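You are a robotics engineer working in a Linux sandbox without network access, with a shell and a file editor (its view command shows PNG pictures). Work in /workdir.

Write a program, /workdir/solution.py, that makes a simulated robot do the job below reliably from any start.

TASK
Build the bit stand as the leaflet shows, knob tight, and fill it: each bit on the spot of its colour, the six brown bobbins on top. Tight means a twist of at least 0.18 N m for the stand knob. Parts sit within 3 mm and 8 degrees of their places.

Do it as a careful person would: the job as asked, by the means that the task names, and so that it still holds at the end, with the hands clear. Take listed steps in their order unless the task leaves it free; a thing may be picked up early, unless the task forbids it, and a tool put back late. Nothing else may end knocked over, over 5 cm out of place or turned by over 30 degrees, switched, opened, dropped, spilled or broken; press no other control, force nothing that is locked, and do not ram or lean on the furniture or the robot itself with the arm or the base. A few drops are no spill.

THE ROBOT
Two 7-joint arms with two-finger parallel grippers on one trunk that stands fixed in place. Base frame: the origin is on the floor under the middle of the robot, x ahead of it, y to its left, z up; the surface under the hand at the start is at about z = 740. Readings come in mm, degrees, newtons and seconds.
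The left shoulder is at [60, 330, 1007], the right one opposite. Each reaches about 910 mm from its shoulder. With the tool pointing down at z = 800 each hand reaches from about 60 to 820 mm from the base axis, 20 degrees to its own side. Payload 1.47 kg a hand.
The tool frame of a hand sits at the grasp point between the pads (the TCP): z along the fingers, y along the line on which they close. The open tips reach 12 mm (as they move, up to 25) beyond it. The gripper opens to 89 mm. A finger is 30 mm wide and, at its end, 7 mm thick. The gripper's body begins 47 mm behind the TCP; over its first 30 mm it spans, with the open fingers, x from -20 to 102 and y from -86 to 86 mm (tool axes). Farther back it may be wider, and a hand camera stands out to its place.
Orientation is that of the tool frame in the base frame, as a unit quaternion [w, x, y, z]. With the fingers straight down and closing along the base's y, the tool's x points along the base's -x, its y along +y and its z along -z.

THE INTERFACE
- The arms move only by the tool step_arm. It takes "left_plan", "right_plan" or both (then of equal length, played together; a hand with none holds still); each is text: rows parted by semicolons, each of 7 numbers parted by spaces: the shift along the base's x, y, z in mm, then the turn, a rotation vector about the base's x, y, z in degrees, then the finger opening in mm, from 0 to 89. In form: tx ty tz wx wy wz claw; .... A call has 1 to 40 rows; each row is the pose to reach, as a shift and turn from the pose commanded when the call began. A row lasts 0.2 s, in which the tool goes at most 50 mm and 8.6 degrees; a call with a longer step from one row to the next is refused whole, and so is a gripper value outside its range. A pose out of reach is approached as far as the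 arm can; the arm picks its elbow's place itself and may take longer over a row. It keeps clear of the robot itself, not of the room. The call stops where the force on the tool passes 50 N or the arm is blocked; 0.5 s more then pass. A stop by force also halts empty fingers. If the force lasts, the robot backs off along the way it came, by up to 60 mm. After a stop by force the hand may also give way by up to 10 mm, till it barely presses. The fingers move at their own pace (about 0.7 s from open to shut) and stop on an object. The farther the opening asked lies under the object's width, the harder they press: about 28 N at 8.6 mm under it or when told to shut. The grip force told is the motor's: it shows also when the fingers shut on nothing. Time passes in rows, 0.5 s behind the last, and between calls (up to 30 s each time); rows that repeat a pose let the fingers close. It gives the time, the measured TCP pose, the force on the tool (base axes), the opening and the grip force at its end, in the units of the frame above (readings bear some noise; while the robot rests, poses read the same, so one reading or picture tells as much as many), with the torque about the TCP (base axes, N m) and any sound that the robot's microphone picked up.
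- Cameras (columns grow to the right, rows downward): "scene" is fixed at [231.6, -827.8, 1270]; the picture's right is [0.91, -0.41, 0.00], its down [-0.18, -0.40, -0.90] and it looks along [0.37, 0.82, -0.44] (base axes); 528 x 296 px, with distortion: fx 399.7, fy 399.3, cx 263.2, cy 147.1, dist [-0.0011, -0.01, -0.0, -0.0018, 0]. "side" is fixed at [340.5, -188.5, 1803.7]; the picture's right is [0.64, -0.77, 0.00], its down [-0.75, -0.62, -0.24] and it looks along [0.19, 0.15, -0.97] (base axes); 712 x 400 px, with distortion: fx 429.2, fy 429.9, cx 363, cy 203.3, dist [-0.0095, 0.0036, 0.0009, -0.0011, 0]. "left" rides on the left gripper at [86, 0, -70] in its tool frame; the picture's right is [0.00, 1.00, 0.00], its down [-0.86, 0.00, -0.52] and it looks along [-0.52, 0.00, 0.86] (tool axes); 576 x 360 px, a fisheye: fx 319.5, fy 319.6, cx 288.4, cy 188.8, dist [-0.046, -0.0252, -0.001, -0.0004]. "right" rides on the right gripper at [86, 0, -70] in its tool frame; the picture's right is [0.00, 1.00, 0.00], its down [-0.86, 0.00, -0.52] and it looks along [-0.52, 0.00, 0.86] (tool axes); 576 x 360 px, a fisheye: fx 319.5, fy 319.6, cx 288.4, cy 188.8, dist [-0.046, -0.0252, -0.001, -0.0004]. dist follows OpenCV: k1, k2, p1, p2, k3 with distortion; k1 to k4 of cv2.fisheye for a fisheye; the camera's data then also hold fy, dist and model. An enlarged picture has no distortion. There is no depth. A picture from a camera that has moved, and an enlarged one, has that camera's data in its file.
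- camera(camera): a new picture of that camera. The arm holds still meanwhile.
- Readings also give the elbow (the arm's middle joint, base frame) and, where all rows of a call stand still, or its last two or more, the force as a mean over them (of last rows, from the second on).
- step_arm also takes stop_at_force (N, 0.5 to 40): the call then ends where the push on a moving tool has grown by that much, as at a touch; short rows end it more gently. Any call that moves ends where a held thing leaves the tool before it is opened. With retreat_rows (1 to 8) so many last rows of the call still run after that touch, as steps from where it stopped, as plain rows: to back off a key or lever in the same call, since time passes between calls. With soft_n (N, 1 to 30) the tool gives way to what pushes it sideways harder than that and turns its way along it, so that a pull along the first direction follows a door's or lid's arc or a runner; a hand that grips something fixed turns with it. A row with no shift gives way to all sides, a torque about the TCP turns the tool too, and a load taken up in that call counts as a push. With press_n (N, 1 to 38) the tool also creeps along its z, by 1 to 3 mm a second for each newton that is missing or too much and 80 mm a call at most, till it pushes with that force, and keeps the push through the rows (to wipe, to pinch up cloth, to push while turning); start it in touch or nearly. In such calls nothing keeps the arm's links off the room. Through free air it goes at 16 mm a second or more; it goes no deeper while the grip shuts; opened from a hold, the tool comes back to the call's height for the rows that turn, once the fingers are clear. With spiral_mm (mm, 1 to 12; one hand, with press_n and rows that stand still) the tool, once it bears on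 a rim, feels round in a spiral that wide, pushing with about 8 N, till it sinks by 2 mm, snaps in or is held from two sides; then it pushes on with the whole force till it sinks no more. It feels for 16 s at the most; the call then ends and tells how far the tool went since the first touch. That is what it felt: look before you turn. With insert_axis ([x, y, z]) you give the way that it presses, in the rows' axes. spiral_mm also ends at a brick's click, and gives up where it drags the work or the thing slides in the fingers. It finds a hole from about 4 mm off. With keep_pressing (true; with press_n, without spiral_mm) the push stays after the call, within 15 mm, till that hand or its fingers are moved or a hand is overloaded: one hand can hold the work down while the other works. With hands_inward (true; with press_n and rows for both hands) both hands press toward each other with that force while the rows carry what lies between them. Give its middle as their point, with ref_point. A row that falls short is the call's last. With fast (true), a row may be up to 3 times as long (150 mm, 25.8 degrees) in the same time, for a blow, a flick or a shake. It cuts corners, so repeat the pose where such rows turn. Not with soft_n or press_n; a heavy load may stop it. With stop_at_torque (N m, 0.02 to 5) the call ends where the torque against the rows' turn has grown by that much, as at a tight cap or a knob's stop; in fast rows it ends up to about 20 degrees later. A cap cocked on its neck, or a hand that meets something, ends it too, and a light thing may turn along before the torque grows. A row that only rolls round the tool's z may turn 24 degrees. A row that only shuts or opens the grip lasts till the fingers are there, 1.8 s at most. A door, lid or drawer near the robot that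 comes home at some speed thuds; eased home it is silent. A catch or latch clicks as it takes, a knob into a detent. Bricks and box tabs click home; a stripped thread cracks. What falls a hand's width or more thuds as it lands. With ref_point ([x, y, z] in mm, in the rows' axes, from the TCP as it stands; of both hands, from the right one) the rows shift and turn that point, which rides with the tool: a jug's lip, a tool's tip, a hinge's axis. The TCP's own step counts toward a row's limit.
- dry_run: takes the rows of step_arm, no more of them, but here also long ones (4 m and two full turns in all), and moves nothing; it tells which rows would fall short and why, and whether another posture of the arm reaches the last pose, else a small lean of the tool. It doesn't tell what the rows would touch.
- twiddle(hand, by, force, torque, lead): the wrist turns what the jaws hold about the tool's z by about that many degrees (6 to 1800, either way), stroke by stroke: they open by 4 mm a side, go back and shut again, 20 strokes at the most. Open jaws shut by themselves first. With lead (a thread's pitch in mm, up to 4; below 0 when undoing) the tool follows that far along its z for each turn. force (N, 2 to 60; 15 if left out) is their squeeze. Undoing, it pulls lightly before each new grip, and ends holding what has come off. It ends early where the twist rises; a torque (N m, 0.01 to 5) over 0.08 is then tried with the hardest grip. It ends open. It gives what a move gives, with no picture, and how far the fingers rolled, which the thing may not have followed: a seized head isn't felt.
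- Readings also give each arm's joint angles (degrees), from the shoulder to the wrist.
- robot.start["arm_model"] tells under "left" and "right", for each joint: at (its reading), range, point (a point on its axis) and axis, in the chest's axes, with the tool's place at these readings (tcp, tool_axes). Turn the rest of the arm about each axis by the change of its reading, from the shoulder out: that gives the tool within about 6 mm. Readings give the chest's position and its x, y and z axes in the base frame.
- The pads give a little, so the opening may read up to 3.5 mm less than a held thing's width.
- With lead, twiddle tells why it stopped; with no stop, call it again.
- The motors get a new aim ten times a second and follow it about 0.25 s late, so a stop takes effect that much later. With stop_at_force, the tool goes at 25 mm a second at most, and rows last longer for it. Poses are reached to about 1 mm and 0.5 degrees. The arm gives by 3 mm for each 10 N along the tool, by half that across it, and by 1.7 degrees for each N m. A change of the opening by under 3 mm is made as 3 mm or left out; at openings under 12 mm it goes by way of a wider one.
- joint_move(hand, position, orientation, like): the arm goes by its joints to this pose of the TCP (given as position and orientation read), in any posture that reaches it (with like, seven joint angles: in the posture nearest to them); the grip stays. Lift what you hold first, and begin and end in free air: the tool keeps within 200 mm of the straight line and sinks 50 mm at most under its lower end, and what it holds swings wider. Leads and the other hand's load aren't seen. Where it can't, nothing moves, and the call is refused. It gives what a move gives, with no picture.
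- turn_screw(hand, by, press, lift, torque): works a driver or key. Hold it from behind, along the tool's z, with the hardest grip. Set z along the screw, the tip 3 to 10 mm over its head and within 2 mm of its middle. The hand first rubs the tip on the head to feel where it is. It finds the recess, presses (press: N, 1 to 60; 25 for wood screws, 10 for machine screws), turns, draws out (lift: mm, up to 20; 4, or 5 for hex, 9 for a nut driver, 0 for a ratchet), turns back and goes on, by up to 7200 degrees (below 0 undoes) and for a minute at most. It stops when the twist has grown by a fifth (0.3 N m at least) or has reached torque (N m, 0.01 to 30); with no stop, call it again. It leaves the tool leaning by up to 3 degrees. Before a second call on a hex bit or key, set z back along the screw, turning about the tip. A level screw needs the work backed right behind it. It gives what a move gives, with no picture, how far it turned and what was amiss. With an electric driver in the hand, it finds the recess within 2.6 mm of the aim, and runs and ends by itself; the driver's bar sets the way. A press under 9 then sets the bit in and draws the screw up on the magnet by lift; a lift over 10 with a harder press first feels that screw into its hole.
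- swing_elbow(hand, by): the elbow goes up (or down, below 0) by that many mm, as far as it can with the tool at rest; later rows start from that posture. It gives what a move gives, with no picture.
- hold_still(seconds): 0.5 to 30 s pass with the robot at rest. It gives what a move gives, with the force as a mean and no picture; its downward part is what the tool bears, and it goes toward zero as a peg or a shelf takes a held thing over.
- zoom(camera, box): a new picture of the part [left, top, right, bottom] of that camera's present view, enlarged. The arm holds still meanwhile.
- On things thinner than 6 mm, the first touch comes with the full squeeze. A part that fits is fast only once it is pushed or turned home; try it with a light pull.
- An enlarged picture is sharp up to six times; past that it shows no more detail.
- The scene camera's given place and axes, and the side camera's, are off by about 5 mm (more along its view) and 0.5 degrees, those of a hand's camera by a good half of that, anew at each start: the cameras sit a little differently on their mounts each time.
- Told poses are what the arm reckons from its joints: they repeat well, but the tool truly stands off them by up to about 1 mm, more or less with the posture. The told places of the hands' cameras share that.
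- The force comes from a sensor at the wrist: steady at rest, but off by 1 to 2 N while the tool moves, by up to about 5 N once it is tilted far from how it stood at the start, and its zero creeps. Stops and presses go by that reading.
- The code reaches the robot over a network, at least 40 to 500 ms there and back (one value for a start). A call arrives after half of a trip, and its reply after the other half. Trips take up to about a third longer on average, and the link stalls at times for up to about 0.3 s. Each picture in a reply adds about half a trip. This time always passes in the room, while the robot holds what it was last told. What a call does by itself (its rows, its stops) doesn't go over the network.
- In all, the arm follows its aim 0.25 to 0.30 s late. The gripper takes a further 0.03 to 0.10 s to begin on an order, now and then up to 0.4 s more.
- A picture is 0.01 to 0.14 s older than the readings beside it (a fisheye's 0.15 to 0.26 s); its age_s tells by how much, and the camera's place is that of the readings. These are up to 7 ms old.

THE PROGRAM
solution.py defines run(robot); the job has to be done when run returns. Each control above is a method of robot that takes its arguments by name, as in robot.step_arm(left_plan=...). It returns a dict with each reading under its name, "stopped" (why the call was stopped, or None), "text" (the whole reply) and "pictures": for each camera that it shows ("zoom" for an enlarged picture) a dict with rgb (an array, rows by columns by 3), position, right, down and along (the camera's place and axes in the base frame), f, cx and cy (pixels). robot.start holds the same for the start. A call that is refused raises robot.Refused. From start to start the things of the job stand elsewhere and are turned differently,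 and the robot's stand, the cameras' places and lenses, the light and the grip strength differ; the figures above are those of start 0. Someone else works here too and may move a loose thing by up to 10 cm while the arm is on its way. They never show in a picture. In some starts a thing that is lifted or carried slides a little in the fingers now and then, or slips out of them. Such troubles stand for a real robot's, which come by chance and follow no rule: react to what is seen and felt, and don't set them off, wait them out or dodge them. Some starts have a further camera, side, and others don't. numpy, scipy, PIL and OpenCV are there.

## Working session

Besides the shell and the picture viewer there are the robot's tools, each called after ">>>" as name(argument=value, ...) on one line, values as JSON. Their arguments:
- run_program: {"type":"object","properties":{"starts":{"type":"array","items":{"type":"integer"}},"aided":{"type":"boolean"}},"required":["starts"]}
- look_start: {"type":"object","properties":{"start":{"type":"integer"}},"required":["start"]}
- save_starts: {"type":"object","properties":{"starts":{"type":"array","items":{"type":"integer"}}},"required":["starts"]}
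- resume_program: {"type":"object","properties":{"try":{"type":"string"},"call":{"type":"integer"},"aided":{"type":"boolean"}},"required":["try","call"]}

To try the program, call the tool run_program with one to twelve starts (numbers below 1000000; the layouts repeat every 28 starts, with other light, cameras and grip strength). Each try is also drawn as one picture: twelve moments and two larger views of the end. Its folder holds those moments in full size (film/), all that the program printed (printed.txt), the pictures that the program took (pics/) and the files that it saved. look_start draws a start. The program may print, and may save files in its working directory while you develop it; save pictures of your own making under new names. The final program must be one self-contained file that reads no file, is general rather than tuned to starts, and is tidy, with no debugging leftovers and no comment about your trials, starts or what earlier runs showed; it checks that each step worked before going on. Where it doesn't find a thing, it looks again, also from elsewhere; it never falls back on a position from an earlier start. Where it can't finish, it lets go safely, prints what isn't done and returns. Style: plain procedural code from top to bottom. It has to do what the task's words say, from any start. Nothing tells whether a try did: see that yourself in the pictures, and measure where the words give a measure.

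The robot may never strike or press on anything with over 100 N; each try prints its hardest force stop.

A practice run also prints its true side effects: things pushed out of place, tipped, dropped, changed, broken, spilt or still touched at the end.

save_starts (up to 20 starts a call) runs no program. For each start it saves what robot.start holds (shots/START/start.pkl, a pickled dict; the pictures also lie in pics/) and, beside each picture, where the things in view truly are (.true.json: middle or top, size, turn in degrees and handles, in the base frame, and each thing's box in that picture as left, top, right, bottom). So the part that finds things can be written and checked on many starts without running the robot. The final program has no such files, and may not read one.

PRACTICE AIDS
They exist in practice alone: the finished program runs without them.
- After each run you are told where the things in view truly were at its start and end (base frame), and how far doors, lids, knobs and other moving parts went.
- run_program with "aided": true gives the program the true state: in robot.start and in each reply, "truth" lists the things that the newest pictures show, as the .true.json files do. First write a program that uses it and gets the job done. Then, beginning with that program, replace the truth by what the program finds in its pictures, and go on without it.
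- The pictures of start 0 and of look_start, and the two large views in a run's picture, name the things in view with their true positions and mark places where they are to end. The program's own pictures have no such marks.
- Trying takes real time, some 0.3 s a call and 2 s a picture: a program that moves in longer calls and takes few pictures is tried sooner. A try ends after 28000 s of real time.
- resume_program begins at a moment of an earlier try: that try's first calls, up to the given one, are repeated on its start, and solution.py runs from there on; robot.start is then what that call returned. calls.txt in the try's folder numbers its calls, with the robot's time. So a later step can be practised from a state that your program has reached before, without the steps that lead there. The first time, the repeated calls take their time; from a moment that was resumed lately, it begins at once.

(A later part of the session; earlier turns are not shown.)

```bash
cd /workdir; cat src/e_scene.py src/f_survey.py
```

```text
# ---------------------------------------------------------------- finding the mat, the racks, the leaflet and the base

CELL = 1.5  # of the map of the table
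MAP = grid(310 + CELL * np.arange(400), -600 + CELL * np.arange(800), [0])[:, :, 0]
OVERHEAD = Record(eye=1e4 * UP, axes=np.diag([1.0, -1, -1]), f=1e4, centre=np.array([500, 500]), clear=np.ones((1000, 1000)))


def chroma(colour):
    return colour[..., [0, 2]] - colour[..., [1]]


def tint(view, colour):
    return chroma(colour) - rig.wood[view.hand]


def colours_at(views, points):
    """The tints seen at these points, from all views that show them."""
    return np.vstack([tint(view, sample(view.image, project(view, points[None])))[0, inside(view, project(view, points))]
                      for view in views])


def edge_field(image, blur):
    """Per pixel, the direction across the edge there as a complex number of twice its angle, of size 0 to 1."""
    slope = (cv2.Sobel(image, -1, 1, 0) + 1j * cv2.Sobel(image, -1, 0, 1)) / 8
    field = np.sum(slope ** 2, -1) / (np.sum(np.abs(slope) ** 2, -1) + 0.025 ** 2)
    return cv2.GaussianBlur(np.dstack([field.real, field.imag]).astype(np.float32), (0, 0), blur)


def table_map(views, z, measure):
    """The mean over the views of a measure of their pictures, laid flat on the map at this height."""
    total, count = 0, 1e-6
    for view in views:
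        pixels = project(view, MAP + z * UP)
        shown = inside(view, pixels, 8)[..., None]
        total, count = total + shown * measure(view, sample(cv2.blur(view.image, (3, 3)), pixels)), count + shown
    return total / count


def match_flat(views, shape, z, angles, allowed=True):
    """The place and turn at which the shape, seen from above at this height, lies best on edges."""
    field = np.fft.fft2(table_map(views, z, lambda view, image: edge_field(image, 1.2)) @ [1, 1j])
    points, normals = outline(OVERHEAD, shape, np.zeros(3), np.eye(3))
    across = normals @ [1j, -1]
    best = (-1, None, None)
    for angle in angles:
        cells = np.rint(points @ spin(angle).T / CELL).astype(int)
        pattern = np.zeros(field.shape, np.complex64)
        np.add.at(pattern, (cells[:, 0], cells[:, 1]), (across * np.exp(-1j * np.radians(angle))) ** 2 / len(points))
        score = np.fft.ifft2(field * np.fft.fft2(pattern).conj()).real * allowed
        if score.max() > best[0]:
            best = (score.max(), MAP[np.unravel_index(score.argmax(), score.shape)] + z * UP, spin(angle))
    return best[1:]


def showing(views, points):
    return [view for view in views if inside(view, project(view, np.atleast_2d(points))).any()]


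def showing_whole(views, point, radius):
    return [view for view in views if inside(view, project(view, point + ring(radius, 0, count=12))).all()]


def find_base(views, z, leeway):
    """Finds the base by its rim and spots, with its top near this height; their colours tell how it is turned."""
    p, R = match_flat(views, BASE_SHAPE[:10] + [(ring(BASE_RADIUS, -1, count=90), 0)], z, range(0, 36, 2))
    views = showing(views, p + BASE_SOCKETS)
    p, R, _ = fit(views, BASE_SHAPE, p, R, freedom((2, 2, leeway), (0, 0, 1.5)))
    seen = [colours_at(views, p + R @ foot + ring(11, 0)) for foot in BASE_SOCKETS] if views else [[]]
    if min(map(len, seen)) == 0:
        raise Setback("the base is not in sight")
    seen = np.array([np.median(tints, 0) for tints in seen])
    R = R @ spin(36 * np.argmin([length(np.roll(seen, -k, 0) - [TINTS[colour] for colour in SPOTS]).sum() for k in range(10)]))
    screens = [body for job in world.jobs if job.done for body in bodies(out_of(p, R, job))]
    p, R, score = fit(views, BASE_SHAPE, p, R, freedom((0.5, 0.5, 0), (0, 0, 0.5)), screens, scales=(1, 0.3))
    if score < 0.35:
        raise Setback("the base is not in sight")
    world.base = Record(p=p, R=R)


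def find_slab(views, size, posts, z, angles):
    shape = [(slab(size, 0), 0)]
    p, R = match_flat(views, shape, z, angles)
    p, R, _ = fit(views, shape + sockets_shape(posts), p, R, freedom((1.5, 1.5, 0), (0, 0, angles[1] - angles[0])))
    return Record(p=p, R=R, size=size, posts=posts)


def find_leaflet(views):
    """The leaflet's foot is where the table beyond the mat turns paper white."""
    paper = table_map(views, world.table, lambda view, image: 1.0 * (tint(view, image) @ [-1, 1] > 0.17)[..., None])[..., 0] > 0.5
    beyond = (MAP - world.mat.p) @ world.mat.R[:, 0] > MAT_SIZE[0] / 2 + 4
    patch = cv2.morphologyEx((paper & beyond).astype(np.uint8), cv2.MORPH_OPEN, np.ones((5, 5)))
    _, labels, sizes, _ = cv2.connectedComponentsWithStats(patch)
    world.leaflet = None
    if len(sizes) > 1:
        patch = labels == 1 + np.argmax(sizes[1:, cv2.CC_STAT_AREA])
        columns = np.flatnonzero(patch.any(0))
        foot = MAP[patch.argmax(0)[columns], columns]
        foot = foot[foot[:, 0] < np.median(foot[:, 0]) + 15]
        along = np.median((foot[len(foot) // 2:] - foot[:(len(foot) + 1) // 2]), 0)
        p, R = at_height(np.median(foot, 0), world.table), spin(azimuth(along) - 90) @ turn([0, LEAFLET_LEAN - 90, 0])
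        p, R, _ = fit(views, [(slab(LEAFLET_SIZE, 0) + [LEAFLET_SIZE[0] / 2, 0, 0], 0)], p, R, freedom((2, 6, 0), (0, 0, 0.5)))
        world.leaflet = Record(p=p, R=R)


def find_furnishings(views):
    mat_top = world.base.p[2] - BASE_THICKNESS
    world.table = mat_top - MAT_THICKNESS
    world.mat = find_slab(views, MAT_SIZE, np.empty((0, 3)), mat_top, np.arange(-10, 10.1, 0.5))
    near = azimuth(world.mat.R[:, 0]) + np.arange(-12, 12.1, 1.5)
    world.racks = [find_slab(views, size, posts, mat_top + RACK_THICKNESS, near) for size, posts in RACKS]
    find_leaflet(views)


def ground(points):
    """The height of the table, mat, rack or base under each point."""
    height = np.full(np.shape(points)[:-1], world.table)
    for top in [world.mat] + world.racks:
        height = np.where((np.abs((points - top.p) @ top.R[:, :2]) < np.array(top.size) / 2).all(-1), top.p[2], height)
    return np.where(length(flat(points - world.base.p)) < BASE_RADIUS, world.base.p[2], height)


def behind_leaflet(points):
    if world.leaflet is None:
        return np.zeros(np.shape(points)[:-1], bool)
    local = (flat(points) - flat(world.leaflet.p)) @ world.leaflet.R
    return (local[..., 0] > 5) & (np.abs(local[..., 1]) < LEAFLET_SIZE[1] / 2 + 40)


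# ---------------------------------------------------------------- finding the loose parts

AXES = np.vstack([UP * np.cos(np.radians(tilt)) + ring(np.sin(np.radians(tilt)), 0, count=count) for tilt, count in
                  ((0, 1), (15, 12), (35, 24), (55, 45), (76, 72), (90, 72), (110, 72), (130, 45), (155, 18), (180, 1))])


def depth_below(kind, axis):
    """How far the part reaches below its waist when its axis points this way."""
    z, radius = np.vstack(PROFILES[kind]).T
    rise = np.asarray(axis)[..., 2:]
    return np.max(radius * np.sqrt(np.maximum(1 - rise ** 2, 0)) - z * rise, -1)


def girth(kind):
    return 2 * PROFILES[kind][-1][:, 1].max()


def along_ray(view, pixel, z):
    ray = np.append((pixel - view.centre) / view.f, 1) @ view.axes
    return view.eye + np.multiply.outer((z - view.eye[2]) / ray[2], ray)


def bodies(part):
    return [placed(part, points) for points, _ in SHAPES[part.kind]]


def likeness(view, kind, colours):
    """How well (0 to 1) colours of this view suit a kind of part."""
    spread = 0.15 if kind in SEATS else 0.08 + 0.1 * length(np.subtract(TINTS[kind], TINTS["grey"]))
    darkest, lightest = SHADES.get(kind, (-1.2, 0.7))
    light = colours.mean(-1) - view.level
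    return np.exp(-0.5 * (length(tint(view, colours) - TINTS[kind]) / spread) ** 4) * (light > darkest) * (light < lightest)


def sheen(middle, one_side, other_side):
    """How much (0 to 1) the middle looks like a steel shank between its sides."""
    brighter = np.maximum(middle[..., 2] - np.maximum(one_side[..., 2], other_side[..., 2]), 0)
    unlike = np.sqrt(np.maximum(np.sum((middle - one_side) * (middle - other_side), -1), 0))
    return np.maximum(brighter / (brighter + 0.08), 0.6 * unlike / (unlike + 0.15))


def peaks(values, size, least):
    rows, columns = np.nonzero((values == cv2.dilate(values, np.ones((size, size)))) & (values > least))
    return np.c_[columns, rows]


def hints(view):
    """Kinds and pixels of possible parts: patches of their colour, and the ends of bright thin lines."""
    scale = length(along_ray(view, view.centre, world.table + 15) - view.eye) / view.f
    small = cv2.resize(view.image, None, fx=scale, fy=scale, interpolation=cv2.INTER_AREA)
    likes = {kind: likeness(view, kind, small).astype(np.float32) for kind in TINTS}
    found = []
    for kind, like in likes.items():
        core = 8 if kind in SEATS else 3
        like = cv2.morphologyEx(like, cv2.MORPH_CLOSE, np.ones((1, 1) if kind == "grey" else (8, 8)))
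        patch = cv2.GaussianBlur(like, (0, 0), core) - cv2.GaussianBlur(like, (0, 0), 3 * core + 3)
        found += [(kind, pixel) for pixel in peaks(patch, 11, 0.4)]
    ways = heading(np.arange(0, 180, 6))[:, :2]
    lines = []
    for x, y in ways:
        sides = [cv2.warpAffine(small, np.array([[1, 0, k * y], [0, 1, -k * x]]), small.shape[1::-1], borderMode=cv2.BORDER_REPLICATE) for k in (-3, 3)]
        stroke = cv2.line(np.zeros((27, 27), np.float32), (round(13 - 12 * x), round(13 - 12 * y)), (round(13 + 12 * x), round(13 + 12 * y)), 1)
        lines.append(cv2.filter2D(sheen(small, *sides), -1, stroke / stroke.sum()))
    lines = np.array(lines)
    for column, row in peaks(lines.max(0), 13, 0.45):
        for side in (-1, 1):
            path = [column, row] + side * np.outer(np.arange(17, 25), ways[lines[:, row, column].argmax()])
            shares = {kind: sample(likes[kind], path[None]).mean() for kind in HEADS}
            found += [(kind, path.mean(0)) for kind, share in shares.items() if share > 0.5]
    return [(kind, (pixel + 0.5) / scale - 0.5) for kind, pixel in found]


def shank_sheen(view, kind, waists, axes):
    """For rows of poses of a bit, the mean sheen along its shank; a neutral 0.3 where that is out of sight."""
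    heights = np.r_[-8, -4, np.linspace(3, HEADS[kind][0][0] - 2, 10)] - WAIST[kind]
    line = waists[:, None] + heights[:, None] * axes[:, None]
    across = np.cross(axes, unit(view.eye - waists))
    pixels = [project(view, line + k * unit(across)[:, None]) for k in (0, -3, 3)]
    facing = np.sum(axes * unit(view.eye - waists), 1, keepdims=True)
    bare = (heights[-1] + 2 - heights) * length(across)[:, None] > facing * girth(kind) / 2
    marks = np.where(bare & inside(view, pixels[0]), sheen(*(sample(view.image, row) for row in pixels)), 0.3)
    return marks[:, 2:].mean(1) * (1 - 0.7 * marks[:, :2].min(1) ** 2)


def credit(view, kind, waists, axes):
    """For rows of poses, how well (0 to 1) the view bears them out: the part's colour just inside its rim, another outside."""
    z, radius = np.vstack(PROFILES[kind][kind in HEADS:]).T
    sight = frame(waists - view.eye)
    around = (sight @ ring(1, 0, count=16).T).transpose(0, 2, 1)
    rise = np.sum(around * axes[:, None], -1, keepdims=True)
    k = np.argmax(z * rise + radius * np.sqrt(np.maximum(1 - rise ** 2, 0)), -1)[..., None]
    rim = z[k] * axes[:, None] + radius[k] * unit(around - rise * axes[:, None])
    rim, around = (np.hstack([v, (v + np.roll(v, 1, 1)) / 2]) for v in (rim, around))
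    pixels = [project(view, waists[:, None] + rim + step * around) for step in (-1.6, 1.6)]
    within, without = (sample(view.image, row) for row in pixels)
    contrast = length(within - without)
    marks = (0.15 + 0.85 * likeness(view, kind, within)) * contrast / (contrast + 0.15) * (1 - 0.5 * likeness(view, kind, without) * (kind != "grey"))
    head = np.where(inside(view, pixels[1]), marks, 0.25).mean(1)
    return np.sqrt(head * (0.15 + 0.85 * shank_sheen(view, kind, waists, axes))) if kind in HEADS else head


def best_poses(views, kind, pixel):
    """Tries the ways in which a part near this pixel of the first view could rest; the likeliest one (of a knob: either way round)."""
    floor = ground(along_ray(views[0], pixel, world.table + 15))
    slant = np.abs(AXES[:, 2])
    odds = np.where((slant < (0.22 if kind in SEATS else 0.4)) | (slant == 1), 1, 0.8)
    waists, axes = along_ray(views[0], pixel, floor + depth_below(kind, AXES)), AXES
    for final in (False, True):
        score = np.mean([credit(view, kind, waists, axes) for view in views], 0) * odds
        if not final:
            chosen = np.r_[np.argsort(-score)[:10], 0, -1]
            shifts = np.vstack([0 * UP, ring(0.09 * girth(kind), 0, count=8), ring(0.2 * girth(kind), 0, count=14)])
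            waists, axes, odds = (waists[chosen, None] + shifts).reshape(-1, 3), *(np.repeat(v[chosen], len(shifts), 0) for v in (axes, odds))
    best = [np.argmax(score * (side * axes @ axes[score.argmax()] > 0)) for side in ((1, -1) if kind == "knob" else (1,))]
    return [Record(kind=kind, p=waists[i], R=frame(axes[i]), score=score[i]) for i in best]


def across_sight(view, part, shift, tilt, depth=0):
    """A part's freedom to shift across the line of sight, to tilt, and to shift along that line."""
    return np.vstack([freedom((shift, shift, depth), axes=frame(part.p - view.eye)),
                      freedom(turns=(tilt, tilt, tilt * (part.kind == "tier")), axes=part.R)])


def refit(views, part, ways, screens=()):
    """The part's pose from these views, near the given one."""
    facing = unit(np.mean([view.eye for view in views], 0) - part.p) @ part.R[:, 2]
    rings = [(ring(radius, z - WAIST[part.kind]), 4 + i) for i, (side, z, radius) in enumerate(FACES.get(part.kind, [])) if side * facing > 0.4]
    p, R, score = fit(views, SHAPES[part.kind] + rings, part.p, part.R, ways, screens)
    return Record(kind=part.kind, p=p, R=R, score=score)


def same_place(one, another):
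    """Whether two guesses claim the same head or the same shank."""
    middles = [placed(part, PROFILES[part.kind][0][:, 0].mean() * UP) for part in (one, another)]
    reach = 0.35 * (girth(one.kind) + girth(another.kind))
    return length(flat(one.p - another.p)) < reach or (
        length(flat(middles[0] - middles[1])) < 14 and abs(np.cross(one.R[:, 2], another.R[:, 2])[2]) < 0.15
        and abs(np.cross(one.R[:, 2], middles[0] - middles[1])[2]) < 3 and one.R[:, 2] @ another.R[:, 2] < 0)


def find_tier(views):
    """The tier is found by the rim of its disc, anywhere off the base."""
    z = world.table + 18
    p, _ = match_flat(views, [(ring(45, 0, count=90), 0)], z, [0], length(flat(MAP - world.base.p)) > 110)
    views = showing(views, p)
    views = [view for view in views if view.hand == views[0].hand]
    if not views:
        return []
    guesses = [Record(kind="tier", p=p + (WAIST["tier"] - 11) * UP, R=spin(angle)) for angle in range(0, 60, 12)]
    tier = max((refit(views, guess, across_sight(views[0], guess, 4, 5, 3)) for guess in guesses), key=lambda guess: guess.score)
    tier = refit(views, tier, across_sight(views[0], tier, 3, 4, 2))
    return [changed(tier, score=tier.score + 0.15)]


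def detect(views, kinds):
    """The parts of these kinds that the views show, the surest first."""
    guesses = []
    for view in views:
        for kind, pixel in hints(view):
            point = along_ray(view, pixel, world.table + 15)
            if kind in kinds and inside(view, pixel, 8) and not behind_leaflet(point):
                seeing = [view] + [v for v in showing_whole(views, point, 18) if v is not view and v.hand == view.hand]
                guesses += [(guess, seeing) for guess in best_poses(seeing, kind, pixel)]
    parts = find_tier(views) if "tier" in kinds and views else []
    for guess, seeing in sorted(guesses, key=lambda entry: -entry[0].score):
        if guess.score > 0.3 and not any(same_place(part, guess) and part.score > 0.65 and part.kind in HEADS for part in parts):
            part = refit(seeing, guess, across_sight(seeing[0], guess, 1.5, 6, 4 * (len(seeing) > 1)))
            part.score = np.sqrt(part.score * np.mean([credit(v, part.kind, part.p[None], part.R[None, :, 2]) for v in seeing]))
            parts.append(part)
    parts.sort(key=lambda part: -part.score)
    return [part for i, part in enumerate(parts) if part.score > 0.45 and not any(same_place(part, surer) for surer in parts[:i])]


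# ---------------------------------------------------------------- looking around

SURVEY = [(x, y) for xs, y in (((510, 730), -350), ((730, 510), -120), ((510, 730), 110), ((730, 510), 340)) for x in xs]
OUTSKIRTS = [(400, -500), (620, -540), (380, -260), (380, -40), (380, 200), (400, 440), (620, 520)]


def peer(hand, target, span, aside=0.0, back=0.0):
    """A picture of the target from above, or from as near to that as the arm gets."""
    outward = unit(flat(target - shoulder(hand)))
    eye = at_height(target, 1085) + aside * np.cross(UP, outward) - back * outward
    choices = sorted(grid([0, 50, -50, 100, -100, 160, 230], [0, 60, -60, 120, -120]).reshape(-1, 2), key=length)
    p, R = map(np.array, zip(*[camera_pose(eye - retreat * outward, target, spin(roll) @ outward) for retreat, roll in choices]))
    p[:, 2] = np.maximum(p[:, 2], CRUISE)
    for i in np.flatnonzero(postures(hand, p, R)[1] > 12)[:1]:
        travel(hand, p[i], R[i])
        return look(hand, target, span)
    raise Setback("a place is out of sight")


def hand_for_view(point):
    """The hand that holds something; else the one on the side of this point, opened wide."""
    if rig.grip:
        return rig.grip.hand
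    return open_wide("left" if point[1] > -10 else "right")


def open_wide(hand):
    if rig.claw[hand] < 80:
        rise(hand)
        set_claw(hand, 89)
    return hand


def overview(places, shift=(0, 0)):
    views = []
    for place in places:
        target = at_height(np.r_[np.add(place, shift), 0], TABLE + 10)
        try:
            views.append(peer(hand_for_view(target), target, 285))
        except Setback as setback:
            print("skipping a view:", setback)
    return views


def stereo(target, span):
    hand = hand_for_view(target)
    return [peer(hand, target, span, aside + world.chance.normal(0, 25 * world.doubt), 25) for aside in (-70, 70)]


def calibrate_on_fingers(hand):
    """Finds how the camera sits from its pictures of the fingers; gives (view, points on the fingers, their pixels)."""
    peer(hand, np.array([520, 0.7 * shoulder(hand)[1], TABLE]), 100)
    marks = []
    for width in (24, 60):
        set_claw(hand, width)
        view = look(hand, placed(Record(p=pose(hand)[0], R=pose(hand)[1]), 8 * UP), width + 45)
        view.clear[:] = 1
        shape, p, R = finger_shape(opening(hand)), view.tcp, view.tool
        if not marks:
            p, R, _ = fit([view], shape, p, R, freedom((4, 4, 4), axes=R))
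        p, R, score = fit([view], shape, p, R, freedom((1, 1, 1), (0.4, 0.4, 0.4), R))
        if score < 0.25:
            raise Setback(f"the {hand} camera does not show its fingers")
        points = grid([-15, 15], [-width / 2, width / 2], [-10, 22]).reshape(-1, 3)
        marks.append((view, view.tcp + points @ view.tool.T, project(view, p + points @ R.T)))
        if len(marks) == 1:
            rig.offset[hand] = np.r_[(view.eye - p) @ R - CAMERA_AT, turn_between(CAMERA_AXES, R.T @ view.axes.T)]
    return marks


def calibrate_on_base(hand, finger_marks):
    """Refines how the camera sits with pictures of the base at three rolls of the wrist, and learns the wood's colour."""
    base, marks = world.base, []
    R = frame(0.4 * unit(flat(base.p - shoulder(hand))) - UP, UP)
    open_wide(hand)
    for roll in (0, 110, -110):
        travel(hand, base.p - 225 * R[:, 2], R @ spin(roll))
        view = look(hand, base.p, 180)
        seen, turned, score = fit([view], BASE_SHAPE, base.p, base.R, freedom((2.5, 2.5, 2.5), (0.3, 0.3, 0.7)))
        if score < 0.4:
            raise Setback("the base is not where it was")
        marks.append((view, project(view, seen + BASE_SOCKETS @ turned.T)))

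    def misses(x):
        sockets = base.p + x[6:9] + BASE_SOCKETS @ (base.R @ spin(x[9])).T
        return np.concatenate([(project(mounted(view, x[:6]), sockets) - pixels).ravel() for view, pixels in marks]
                              + [0.5 * (project(mounted(view, x[:6]), points) - pixels).ravel() for view, points, pixels in finger_marks])
    solution = least_squares(misses, np.r_[rig.offset[hand], np.zeros(4)])
    if np.sqrt(np.mean(solution.fun ** 2)) > 1.5:
        raise Setback(f"the {hand} camera's pictures do not agree")
    rig.offset[hand] = solution.x[:6]
    rig.wood[hand] = rig.wood[hand] + np.median(colours_at([mounted(view) for view, _ in marks], base.p + ring(35, 0)), 0)
    return base.p[2] + solution.x[8]


def get_bearings():
    """Calibrates both hand cameras and maps the table."""
    finger_marks = {hand: calibrate_on_fingers(hand) for hand in HANDS}
    views = overview(SURVEY, world.chance.normal(0, 40 * world.doubt, 2))
    find_base(views, TABLE + MAT_THICKNESS + BASE_THICKNESS, 3)
    top = np.mean([calibrate_on_base(hand, finger_marks[hand]) for hand in reversed(HANDS)])
    views = [mounted(view) for view in views]
    find_base(views, top, 0.3)
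    find_furnishings(views)
    take_stock(views)


def find_stand():
    """Finds the base anew around its last place, or else anywhere on the table; gives the views that show it."""
    top = world.base.p[2]
    try:
        views = stereo(world.base.p, 320)
        find_base(views, top, 0)
    except Setback:
        views = overview(SURVEY, world.chance.normal(0, 30, 2))
        find_base(views, top, 0)
    world.stand_known = True
    return views


def take_stock(views):
    """Replaces what was known of the loose parts in these views by what they show."""
    wanted = {job.kind for job in world.jobs if not job.done}
    seen = [part for part in detect(views, wanted) if not any(same_place(part, done) for done in fitted() if done.kind == part.kind)]
    for part in seen:
        floor = np.vstack(bodies(part))
        gap = np.min(floor[:, 2] - ground(floor))
        part.p = part.p - UP * gap * (gap < 2.5)
        part.score -= 0.04 * sum(kind == part.kind and length(flat(part.p - p)) < 10 for kind, p in world.misses)
    unseen = [part for part in world.parts if not showing_whole(views, part.p, 25) and not any(same_place(part, new) for new in seen)]
    world.parts = sorted(seen + unseen, key=lambda part: -part.score)
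    return sorted(seen, key=lambda part: -part.score)


def loose_parts():
    """The surest guesses, as many of each kind as are neither fitted nor held."""
    left = [job.kind for job in world.jobs if not job.done]
    counts = {kind: left.count(kind) - bool(rig.grip and rig.grip.kind == kind) for kind in left}
    return [part for kind, count in counts.items() for part in [part for part in world.parts if part.kind == kind][:count]]


def forget(part):
    world.parts = [known for known in world.parts if known is not part]


def locate(kind):
    """Finds a loose part of this kind and measures its pose; searches ever wider if it is not where it was."""
    searches = [(SURVEY, 40), (OUTSKIRTS, 20)]
    for _ in range(12):
        guesses = [part for part in loose_parts() if part.kind == kind and (part.score > 0.55 or len(searches) < 2)]
        if guesses and (world.last_seen is None or length(flat(guesses[0].p - world.last_seen)) < 50):
            guess, world.last_seen = guesses[0], None
            seen = take_stock(stereo(guess.p - 10 * flat(guess.R[:, 2]), 150))
            seen = [part for part in seen if part.kind == kind and part.score > 0.55 and length(flat(part.p - guess.p)) < 40]
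            if seen:
                return seen[0]
            forget(guess)
            if guess.score > 0.58:
                world.last_seen = guess.p
        elif world.last_seen is not None:
            take_stock(stereo(at_height(world.last_seen, world.table), 290))
            world.last_seen = None
        elif searches:
            places, scatter = searches.pop(0)
            take_stock(overview(places, world.chance.normal(0, scatter, 2)))
    raise Setback(f"no loose {kind} part is in sight")
```

```bash
cd /workdir; cat src/g_plan.py
```

```text
# ---------------------------------------------------------------- what the hand must keep clear of

FINGER_BOXES = np.array([  # from and to along the tool's x, y (outward from the pad) and z
    [-16, 16, 0, 7, -15.5, 25], [-8, 8, 7, 14, -15.5, 17], [-15, 15, 2, 18, -47, -15], [-8, 8, 2, 31, -47, -18], [-9, 9, 2, 52, -60, -34]])
BODY_BOXES = np.array([
    [-26, 26, 0, 54, -80, -45], [-41, 41, 0, 58, -290, -78], [-56, -30, 0, 16, -120, -77], [73, 118, 0, 18, -106, -58], [38, 93, 0, 18, -125, -85]])
FINGER_GAP = 2.5  # on each side of a part while the hand is open


def skin(profile, centre=(0, 0), spacing=4.0):
    """Points all over the flank of a turned body."""
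    heights, radii = np.transpose(profile)
    levels = np.linspace(heights[0], heights[-1], int(np.ptp(heights) / spacing) + 2)
    return np.vstack([ring(r, z, centre, int(2 * np.pi * r / spacing) + 2) for z, r in zip(levels, np.interp(levels, heights, radii))])


def posts_skin(feet):
    return np.vstack([skin([(foot[2] + 6, 4.9), (foot[2] + SOCKET_HEIGHT, 4.9)], foot, 6.5) for foot in feet])


def slab_rim(size, spacing):
    points = grid(*(np.linspace(-side / 2, side / 2, int(side / spacing)) for side in size), [0]).reshape(-1, 3)
    return points[(np.abs(points[:, :2]) >= np.array(size) / 2).any(1)]


SKINS = {kind: [skin(profile) for profile in profiles] for kind, profiles in PROFILES.items()}
SKINS["tier"][0] = np.vstack([ring(45, -46, count=50), ring(45, -35, count=70), posts_skin(TIER_SOCKETS - 46 * UP)])
BASE_SKIN = np.vstack([ring(BASE_RADIUS, -1, count=140), posts_skin(BASE_SOCKETS), skin([(0, 4), (ROD_HEIGHT, 4)])])
LEAFLET_SKIN = grid(np.r_[0:40:8, 40:298:16], np.linspace(-210, 210, 43), [3]).reshape(-1, 3)


def fitted():
    """The parts that are on the stand, with their poses in the base frame of the robot."""
    return [out_of(world.base.p, world.base.R, job) for job in world.jobs if job.done]


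def obstacles(without=None):
    """Points on everything near the table. Beyond the mat's ends there may be clutter, except right around the part left out."""
    clutter = placed(world.mat, grid(np.arange(-260, 200, 18), np.r_[-560:-400:18, 416:580:18], [20]).reshape(-1, 3))
    points = [clutter if without is None else clutter[length(flat(clutter - without.p)) > 60]]
    points += [placed(world.base, BASE_SKIN), placed(world.mat, slab_rim(MAT_SIZE, 8))]
    points += [placed(rack, np.vstack([slab_rim(rack.size, 5), posts_skin(rack.posts)])) for rack in world.racks]
    points += [snag + ring(20, 0) for snag in world.snags]
    points += [placed(part, np.vstack(SKINS[part.kind])) for part in fitted() + loose_parts() if part is not without]
    if world.leaflet:
        points.append(placed(world.leaflet, LEAFLET_SKIN))
    return np.vstack(points)


def hand_boxes(width):
    """The hand as boxes on one side of its middle, with the fingers anywhere from open to shut on this width."""
    fingers = FINGER_BOXES + np.array([0, 0, width / 2, width / 2 + FINGER_GAP, 0, 0])
    return np.vstack([fingers, BODY_BOXES]).reshape(-1, 3, 2)


def ground_gap(p, R, width):
    """For rows of tool poses, how far the hand stays above the ground."""
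    boxes = hand_boxes(width)
    tips = [(side * (12 + 4 * np.sin(a)), y, 21 + 4 * np.cos(a)) for side in (-1, 1) for y in boxes[0, 1] for a in (0, 0.52, 1.05, 1.57)]
    points = np.vstack([tips] + [grid(*box).reshape(-1, 3) for box in boxes[1:]])
    points = np.vstack([points, points * [1, -1, 1]])
    points = p[:, None] + points @ R.transpose(0, 2, 1)
    gaps = points[..., 2] - world.base.p[2]
    low = gaps < 5
    gaps[low] = points[low, 2] - ground(points[low])
    return gaps.min(1)


def air_merit(p, R, width, points):
    """For rows of tool poses, 0 to 3 by how far the hand stays from these points as it comes down; minus infinity if it grazes one."""
    gaps = np.full(len(p), 6.0)
    for box in hand_boxes(width):
        corners = p[:, None] + grid(box[0], [-box[1, 1], box[1, 1]], box[2]).reshape(-1, 3) @ R.transpose(0, 2, 1)
        near = points[(points > corners.min((0, 1)) - 6).all(1) & (points < corners.max((0, 1)) + [6, 6, 40]).all(1)]
        rows = np.flatnonzero(gaps > 0)
        local = ((near - p[rows, None]) @ R[rows]).astype(np.float32)
        for lift in (0, 11, 22, 35):
            x, y, z = np.moveaxis(local - lift * R[rows, None, 2].astype(np.float32), 2, 0)
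            squares = sum(np.maximum(np.abs(v - np.float32(ends.mean())) - np.float32(np.ptp(ends) / 2), 0) ** 2
                          for v, ends in zip((x, np.abs(y), z), box))
            gaps[rows] = np.minimum(gaps[rows], np.sqrt(squares.min(1, initial=36)))
    return np.where(gaps > 0.6, 3 * np.sqrt(gaps / 6), -np.inf)


def reach_merit(hand, p, R):
    """For rows of tool poses, 0 to 2 by how freely the arm gets there from cruising height; minus infinity where it cannot."""
    if len(p) == 0:
        return np.zeros(0)
    joints, spare = postures(hand, np.vstack([p, above(hand, p, R)]), np.vstack([R, R]))
    spare = spare.reshape(2, -1).min(0)
    smooth = np.abs(joints[:len(p)] - joints[len(p):]).max(1) < 75
    bent = np.minimum(np.abs(joints[:len(p), 5]), 15) / 15  # a straight wrist makes small moves unsteady
    return np.where((spare > 8) & smooth, np.minimum(spare, 25) / 25 + bent, -np.inf)


def pose_merit(hand, p, R, width, points, fall):
    """For rows of tool poses, how well the open hand fits there, if need be this much higher; minus infinity where it does not."""
    lift = np.maximum(1 - ground_gap(p, R, width), 0)
    p = p + np.outer(lift, UP)
    merit = np.where((R[:, 2, 2] < -0.35) & (lift <= fall), 0, -np.inf)
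    rows = np.flatnonzero(merit == 0)
    merit[rows] = reach_merit(hand, p[rows], R[rows])
    for rows in np.array_split(np.flatnonzero(merit >= 0), np.sum(merit >= 0) // 60 + 1):
        if len(rows):
            merit[rows] += air_merit(p[rows], R[rows], width, points)
    return merit - lift / 3, p


# ---------------------------------------------------------------- choosing grips and places
# A grip is the pose of a part in the tool's frame. At a lean of 0 the tool points down the part's axis;
# at a lean above 0 the part's lower end points to the camera's side.

FITTING_LEANS = {"spacer": (25, 30, 35), "tier": (0, 10, 20), "knob": (0,)} | {colour: (20, 25, 30, 35) for colour in HEADS}
CARRYING_LEANS = np.arange(-165, 181, 15)
PAD_SPOTS = grid([-13, -11, -9, -6, 0, 6, 9, 11, 13], [0], [22, 21, 20, 18.5, 17, 14]).reshape(-1, 3)
ROLLS = np.r_[0:360:15, -7.5, 7.5, -22.5, 22.5, 172.5, 187.5, 157.5, 202.5]


def grip_of(kind, lean, spot=(-11, 0, 18.5), station=0.0):
    """The grip in which the pads' spot bears on the part this far above its waist."""
    R = turn([0, 180 + lean, 0])
    return Record(kind=kind, p=spot - station * R[:, 2], R=R, lean=lean, station=station, width=2 * SHANK if station else girth(kind))


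def tool_poses(p, R, grip):
    """The tool poses that hold the gripped part at rows of poses."""
    R = R @ grip.R.T
    return p - R @ grip.p, R


def grasps(hand, part, leans, stations=(0.0,), spots=PAD_SPOTS):
    """The ways to pick the part up, as (merit, grip, tool position, tool rotation); the best one for each lean and station."""
    ends = (1, -1) if part.kind == "spacer" else (1,)
    rolls = np.vstack([frame(end * part.R[:, 2], [1e-3, 2e-4, -1]) @ spin(ROLLS) for end in ends])
    others, found = obstacles(without=part), []
    for station in stations:
        own = SKINS[part.kind][1 if station else 0] if station or part.kind == "tier" else np.empty((0, 3))
        points = np.vstack([others, placed(part, own)])
        grips, R = zip(*[(grip, roll @ grip.R.T) for grip in (grip_of(part.kind, lean, 17 * UP, station) for lean in leans) for roll in rolls])
        R, touch = np.array(R), part.p + station * part.R[:, 2]
        reach = np.where((R[:, 2, 2] < -0.4) & (np.abs(R[:, 2, 1]) < 0.55), 0, -np.inf)
        reach[reach == 0] = reach_merit(hand, touch - R[reach == 0] @ (17 * UP), R[reach == 0])
        for lean in leans:
            rows = [i for i, grip in enumerate(grips) if grip.lean == lean and reach[i] >= 0]
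            i, k = grid(rows, range(len(spots))).reshape(-1, 2).astype(int).T
            p = touch - np.einsum("nij,nj->ni", R[i], spots[k])
            overlap = np.minimum(np.array([15, 23.5]) - np.abs(spots[k][:, ::2]), 9)
            merit = reach[i] - np.sum(6 / overlap, 1) - 2 * np.abs(R[i, 2, 1]) - 1.5 * (station != 0) + world.chance.normal(0, world.doubt, len(i))
            rows = np.flatnonzero(ground_gap(p, R[i], grips[0].width) > 0.6)
            if len(rows):
                merit = merit[rows] + air_merit(p[rows], R[i[rows]], grips[0].width, points)
                best = rows[merit.argmax()]
                if merit.max() > -np.inf:
                    found.append((merit.max(), grip_of(part.kind, lean, spots[k[best]], station), p[best], R[i[best]]))
    return found


def best_fitting(hand, job, grip, without=None):
    """The best way to hold the gripped part in its place on the stand, as (merit, tool position, tool rotation)."""
    seat = out_of(world.base.p, world.base.R, job)
    angles = np.arange(0, 360, 10)
    p, R = tool_poses(seat.p, seat.R @ spin(angles), grip)
    points = obstacles(without)
    merit, p = pose_merit(hand, p, R, grip.width, points, 10)
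    if job.kind == "tier":
        merit += 2 * (angles % 60 == 0)
    if job.kind in HEADS:
        mouth = seat.p + (SOCKET_HEIGHT - WAIST[job.kind]) * UP
        high = points[points[:, 2] > mouth[2] + 5] - mouth
        sight = unit(p + R @ CAMERA_AT - mouth)
        misses = np.sqrt(np.maximum(length(high) ** 2 - np.maximum(sight @ high.T, 0) ** 2, 0)).min(1, initial=8)
        merit += 3 * (misses / 8 - 1)
    return merit.max(), p[merit.argmax()], R[merit.argmax()]


def free_spots(part):
    """Some roomy spots on and before the mat, the best first, with their merits; those near the part count for more."""
    points = obstacles(without=part)
    spots = placed(world.mat, grid(np.arange(-235, 126, 30), np.arange(-270, 271, 30), [0]).reshape(-1, 3))
    room = np.array([length(flat(points - spot)).min() for spot in spots]) - (part.kind == "tier") * 30
    free = (room > 42) & (ground(spots) < world.mat.p[2] + 1)
    spots, merit = spots[free], np.minimum(room[free], 60) / 30 - length(flat(spots[free] - part.p)) / 300
    chosen = []
    for i in np.argsort(-merit):
        if len(chosen) < 8 and all(length(spots[i] - spots[k]) > 70 for k in chosen):
            chosen.append(i)
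    if not chosen:
        raise Setback("there is no free place to put a part down")
    return spots[chosen], merit[chosen]


def resting_places(part, hands):
    """Free places and poses in which the part is easy to pick up anew with one of these hands, as rows of (merit, p, R)."""
    points, (spots, merit) = obstacles(without=part), free_spots(part)
    angles = np.arange(0, 360, 20)
    attitudes = [(frame(heading(angles), UP), 30, 0)] * (part.kind != "tier")
    attitudes += [(spin(angles), FITTING_LEANS[part.kind][0], 3)] * (part.kind in SEATS)
    places = []
    for R, lean, bonus in attitudes:
        i, k = grid(range(len(spots)), range(len(R))).reshape(-1, 2).astype(int).T
        p = at_height(spots[i], (ground(spots[i]) + depth_below(part.kind, R[k, :, 2]))[:, None])
        grip = grip_of(part.kind, lean)
        ease = np.max([pose_merit(hand, *tool_poses(p, R[k] @ spin(180), grip), grip.width, points, 2)[0] for hand in hands], 0)
        if bonus:
            ease = np.repeat(ease.reshape(-1, len(R)).max(1), len(R))
        total = merit[i] + ease + bonus
        places += [(total[n], p[n], R[k[n]] @ spin(roll)) for n in np.argsort(-total)[:40] if total[n] > -np.inf for roll in (0, 180)]
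    if not places:
        raise Setback("there is no free place to put a part down")
    return tuple(map(np.array, zip(*places)))


def best_resting(hand, places, grip, without=None):
    """The best way to put the gripped part down, as (merit, tool position, tool rotation)."""
    grip = changed(grip, R=frame(grip.R[:, 2], np.cross([0, 1, 0], grip.R[:, 2])))
    p, R = tool_poses(places[1], places[2], grip)
    merit, p = pose_merit(hand, p, R, grip.width, obstacles(without), 15)
    merit += places[0]
    return merit.max(), p[merit.argmax()], R[merit.argmax()]


def best_of(choices):
    """Of choices that begin with their merit, the rest of the best feasible one, or None."""
    best = max(choices, key=lambda choice: choice[0], default=[-np.inf])
    return best[1:] if best[0] > -np.inf else None


def plan_fitting(part, job):
    """The hands that can fit the part, and the best grasp that serves for that as it lies, if any."""
    hands, choices = set(), []
    for hand in HANDS:
        merits = {lean: best_fitting(hand, job, grip_of(part.kind, lean, (-9 * (lean > 0), 0, 17)), part)[0] for lean in FITTING_LEANS[part.kind]}
        leans = [lean for lean, merit in merits.items() if merit > -np.inf]
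        if leans:
            hands.add((max(merits.values()), hand))
            spots = PAD_SPOTS[PAD_SPOTS[:, 0] < -5] if part.kind == "spacer" else PAD_SPOTS  # the rod must pass behind the hand
            choices += [(merit + best_fitting(hand, job, grip, part)[0], hand, grip, p, R)
                        for merit, grip, p, R in grasps(hand, part, leans, spots=spots)]
    if not hands:
        raise Setback(f"no hand can reach the place of the {job.name}")
    return [hand for merit, hand in hands if merit > max(hands)[0] - 1.5], best_of(choices)


def plan_shifting(part, places):
    """The best grasp with which the part can be put down in one of these places, if any; by a bit's shank if its head is hemmed in."""
    rated = []
    for stations in ([0], [-12, -19, -27])[:1 + (part.kind in HEADS)]:
        choices = [(merit, hand, *rest) for hand in HANDS for merit, *rest in grasps(hand, part, CARRYING_LEANS, stations)]
        choices.sort(key=lambda choice: -choice[0])
        for merit, hand, grip, p, R in choices[:20]:
            ease = best_resting(hand, places, grip, part)[0]
            if ease > -np.inf:
                rated.append((merit + ease, hand, grip, p, R))
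            if len(rated) >= 8 and part.kind in HEADS:
                break
        if rated and choices[0][0] > -1:
            break
    return best_of(rated)


def shut_hand_at(points, R):
    """For rows of tool rotations, the tool positions that put the lowest place of the shut fingers on these points."""
    tips = np.vstack([points for points, _ in finger_shape(0)]) @ R.transpose(0, 2, 1)
    lowest = tips[..., 2:] < tips[..., 2:].min(1, keepdims=True) + 0.5
    return points - np.sum(tips * lowest, 1) / lowest.sum(1)


def plan_steadying(hand):
    """The tool pose from which the shut fingers can press on the rim of the base, on this hand's side."""
    angle, lean, roll = grid(np.arange(18, 360, 36), [35, 50], [0, 90, 180, 270]).reshape(-1, 3).T
    outward = heading(angle) @ world.base.R.T
    R = frame(-outward * np.tan(np.radians(lean))[:, None] - UP, UP) @ spin(roll)
    p = shut_hand_at(world.base.p + (BASE_RADIUS - 8) * outward + 6 * UP, R)
    merit = pose_merit(hand, p, R, 0, obstacles(), 0)[0] + 5 * outward @ unit([-0.3, side_of(hand), 0])
    if merit.max() == -np.inf:
        raise Setback("the base cannot be held")
    return p[merit.argmax()], R[merit.argmax()]


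def plan_shove(part):
    """A stroke of the shut fingers that pushes a hemmed-in part to where it has more room, as (hand, start, rotation, stroke)."""
    others, own = obstacles(without=part), placed(part, np.vstack(SKINS[part.kind]))
    near = others[(length(flat(others - part.p)) < 120) & (others[:, 2] > own[:, 2].min() + 3)]
    near = np.vstack([near, part.p + 1000 * UP + [200, 0, 0]])
    choices = []
    for way in heading(np.arange(0, 360, 15)):
        room = [length(flat(near[:, None] - own[::5] - k * way)).min() for k in (0, 6, 15, 30)]
        if min(room[1:]) < min(room[0], 2) - 0.5:
            continue
        lean, roll = grid([-15, 0, 15, 30], [0, 90, 180, 270]).reshape(-1, 2).T
        R = frame(np.outer(np.tan(np.radians(lean)), way) - UP, way) @ spin(roll)
        head = placed(part, SKINS[part.kind][-1])
        behind = part.p + (((head - part.p) @ way).min() - 4 - np.where(roll % 180, 12, 18))[:, None] * way
        p = shut_hand_at(at_height(behind, own[:, 2].min() + 2.5), R)
        for hand in HANDS:
            start, raised = pose_merit(hand, p, R, 0, np.vstack([others, own]), 4)
            merit = start + np.min([pose_merit(hand, raised + k * way, R, 0, others, 0)[0] for k in (12, 24, 36)], 0)
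            i = merit.argmax()
            choices.append((merit[i] + min(room[-1], 20) / 3 + world.chance.normal(0, world.doubt), hand, raised[i], R[i], 36 * way))
    return best_of(choices)
```

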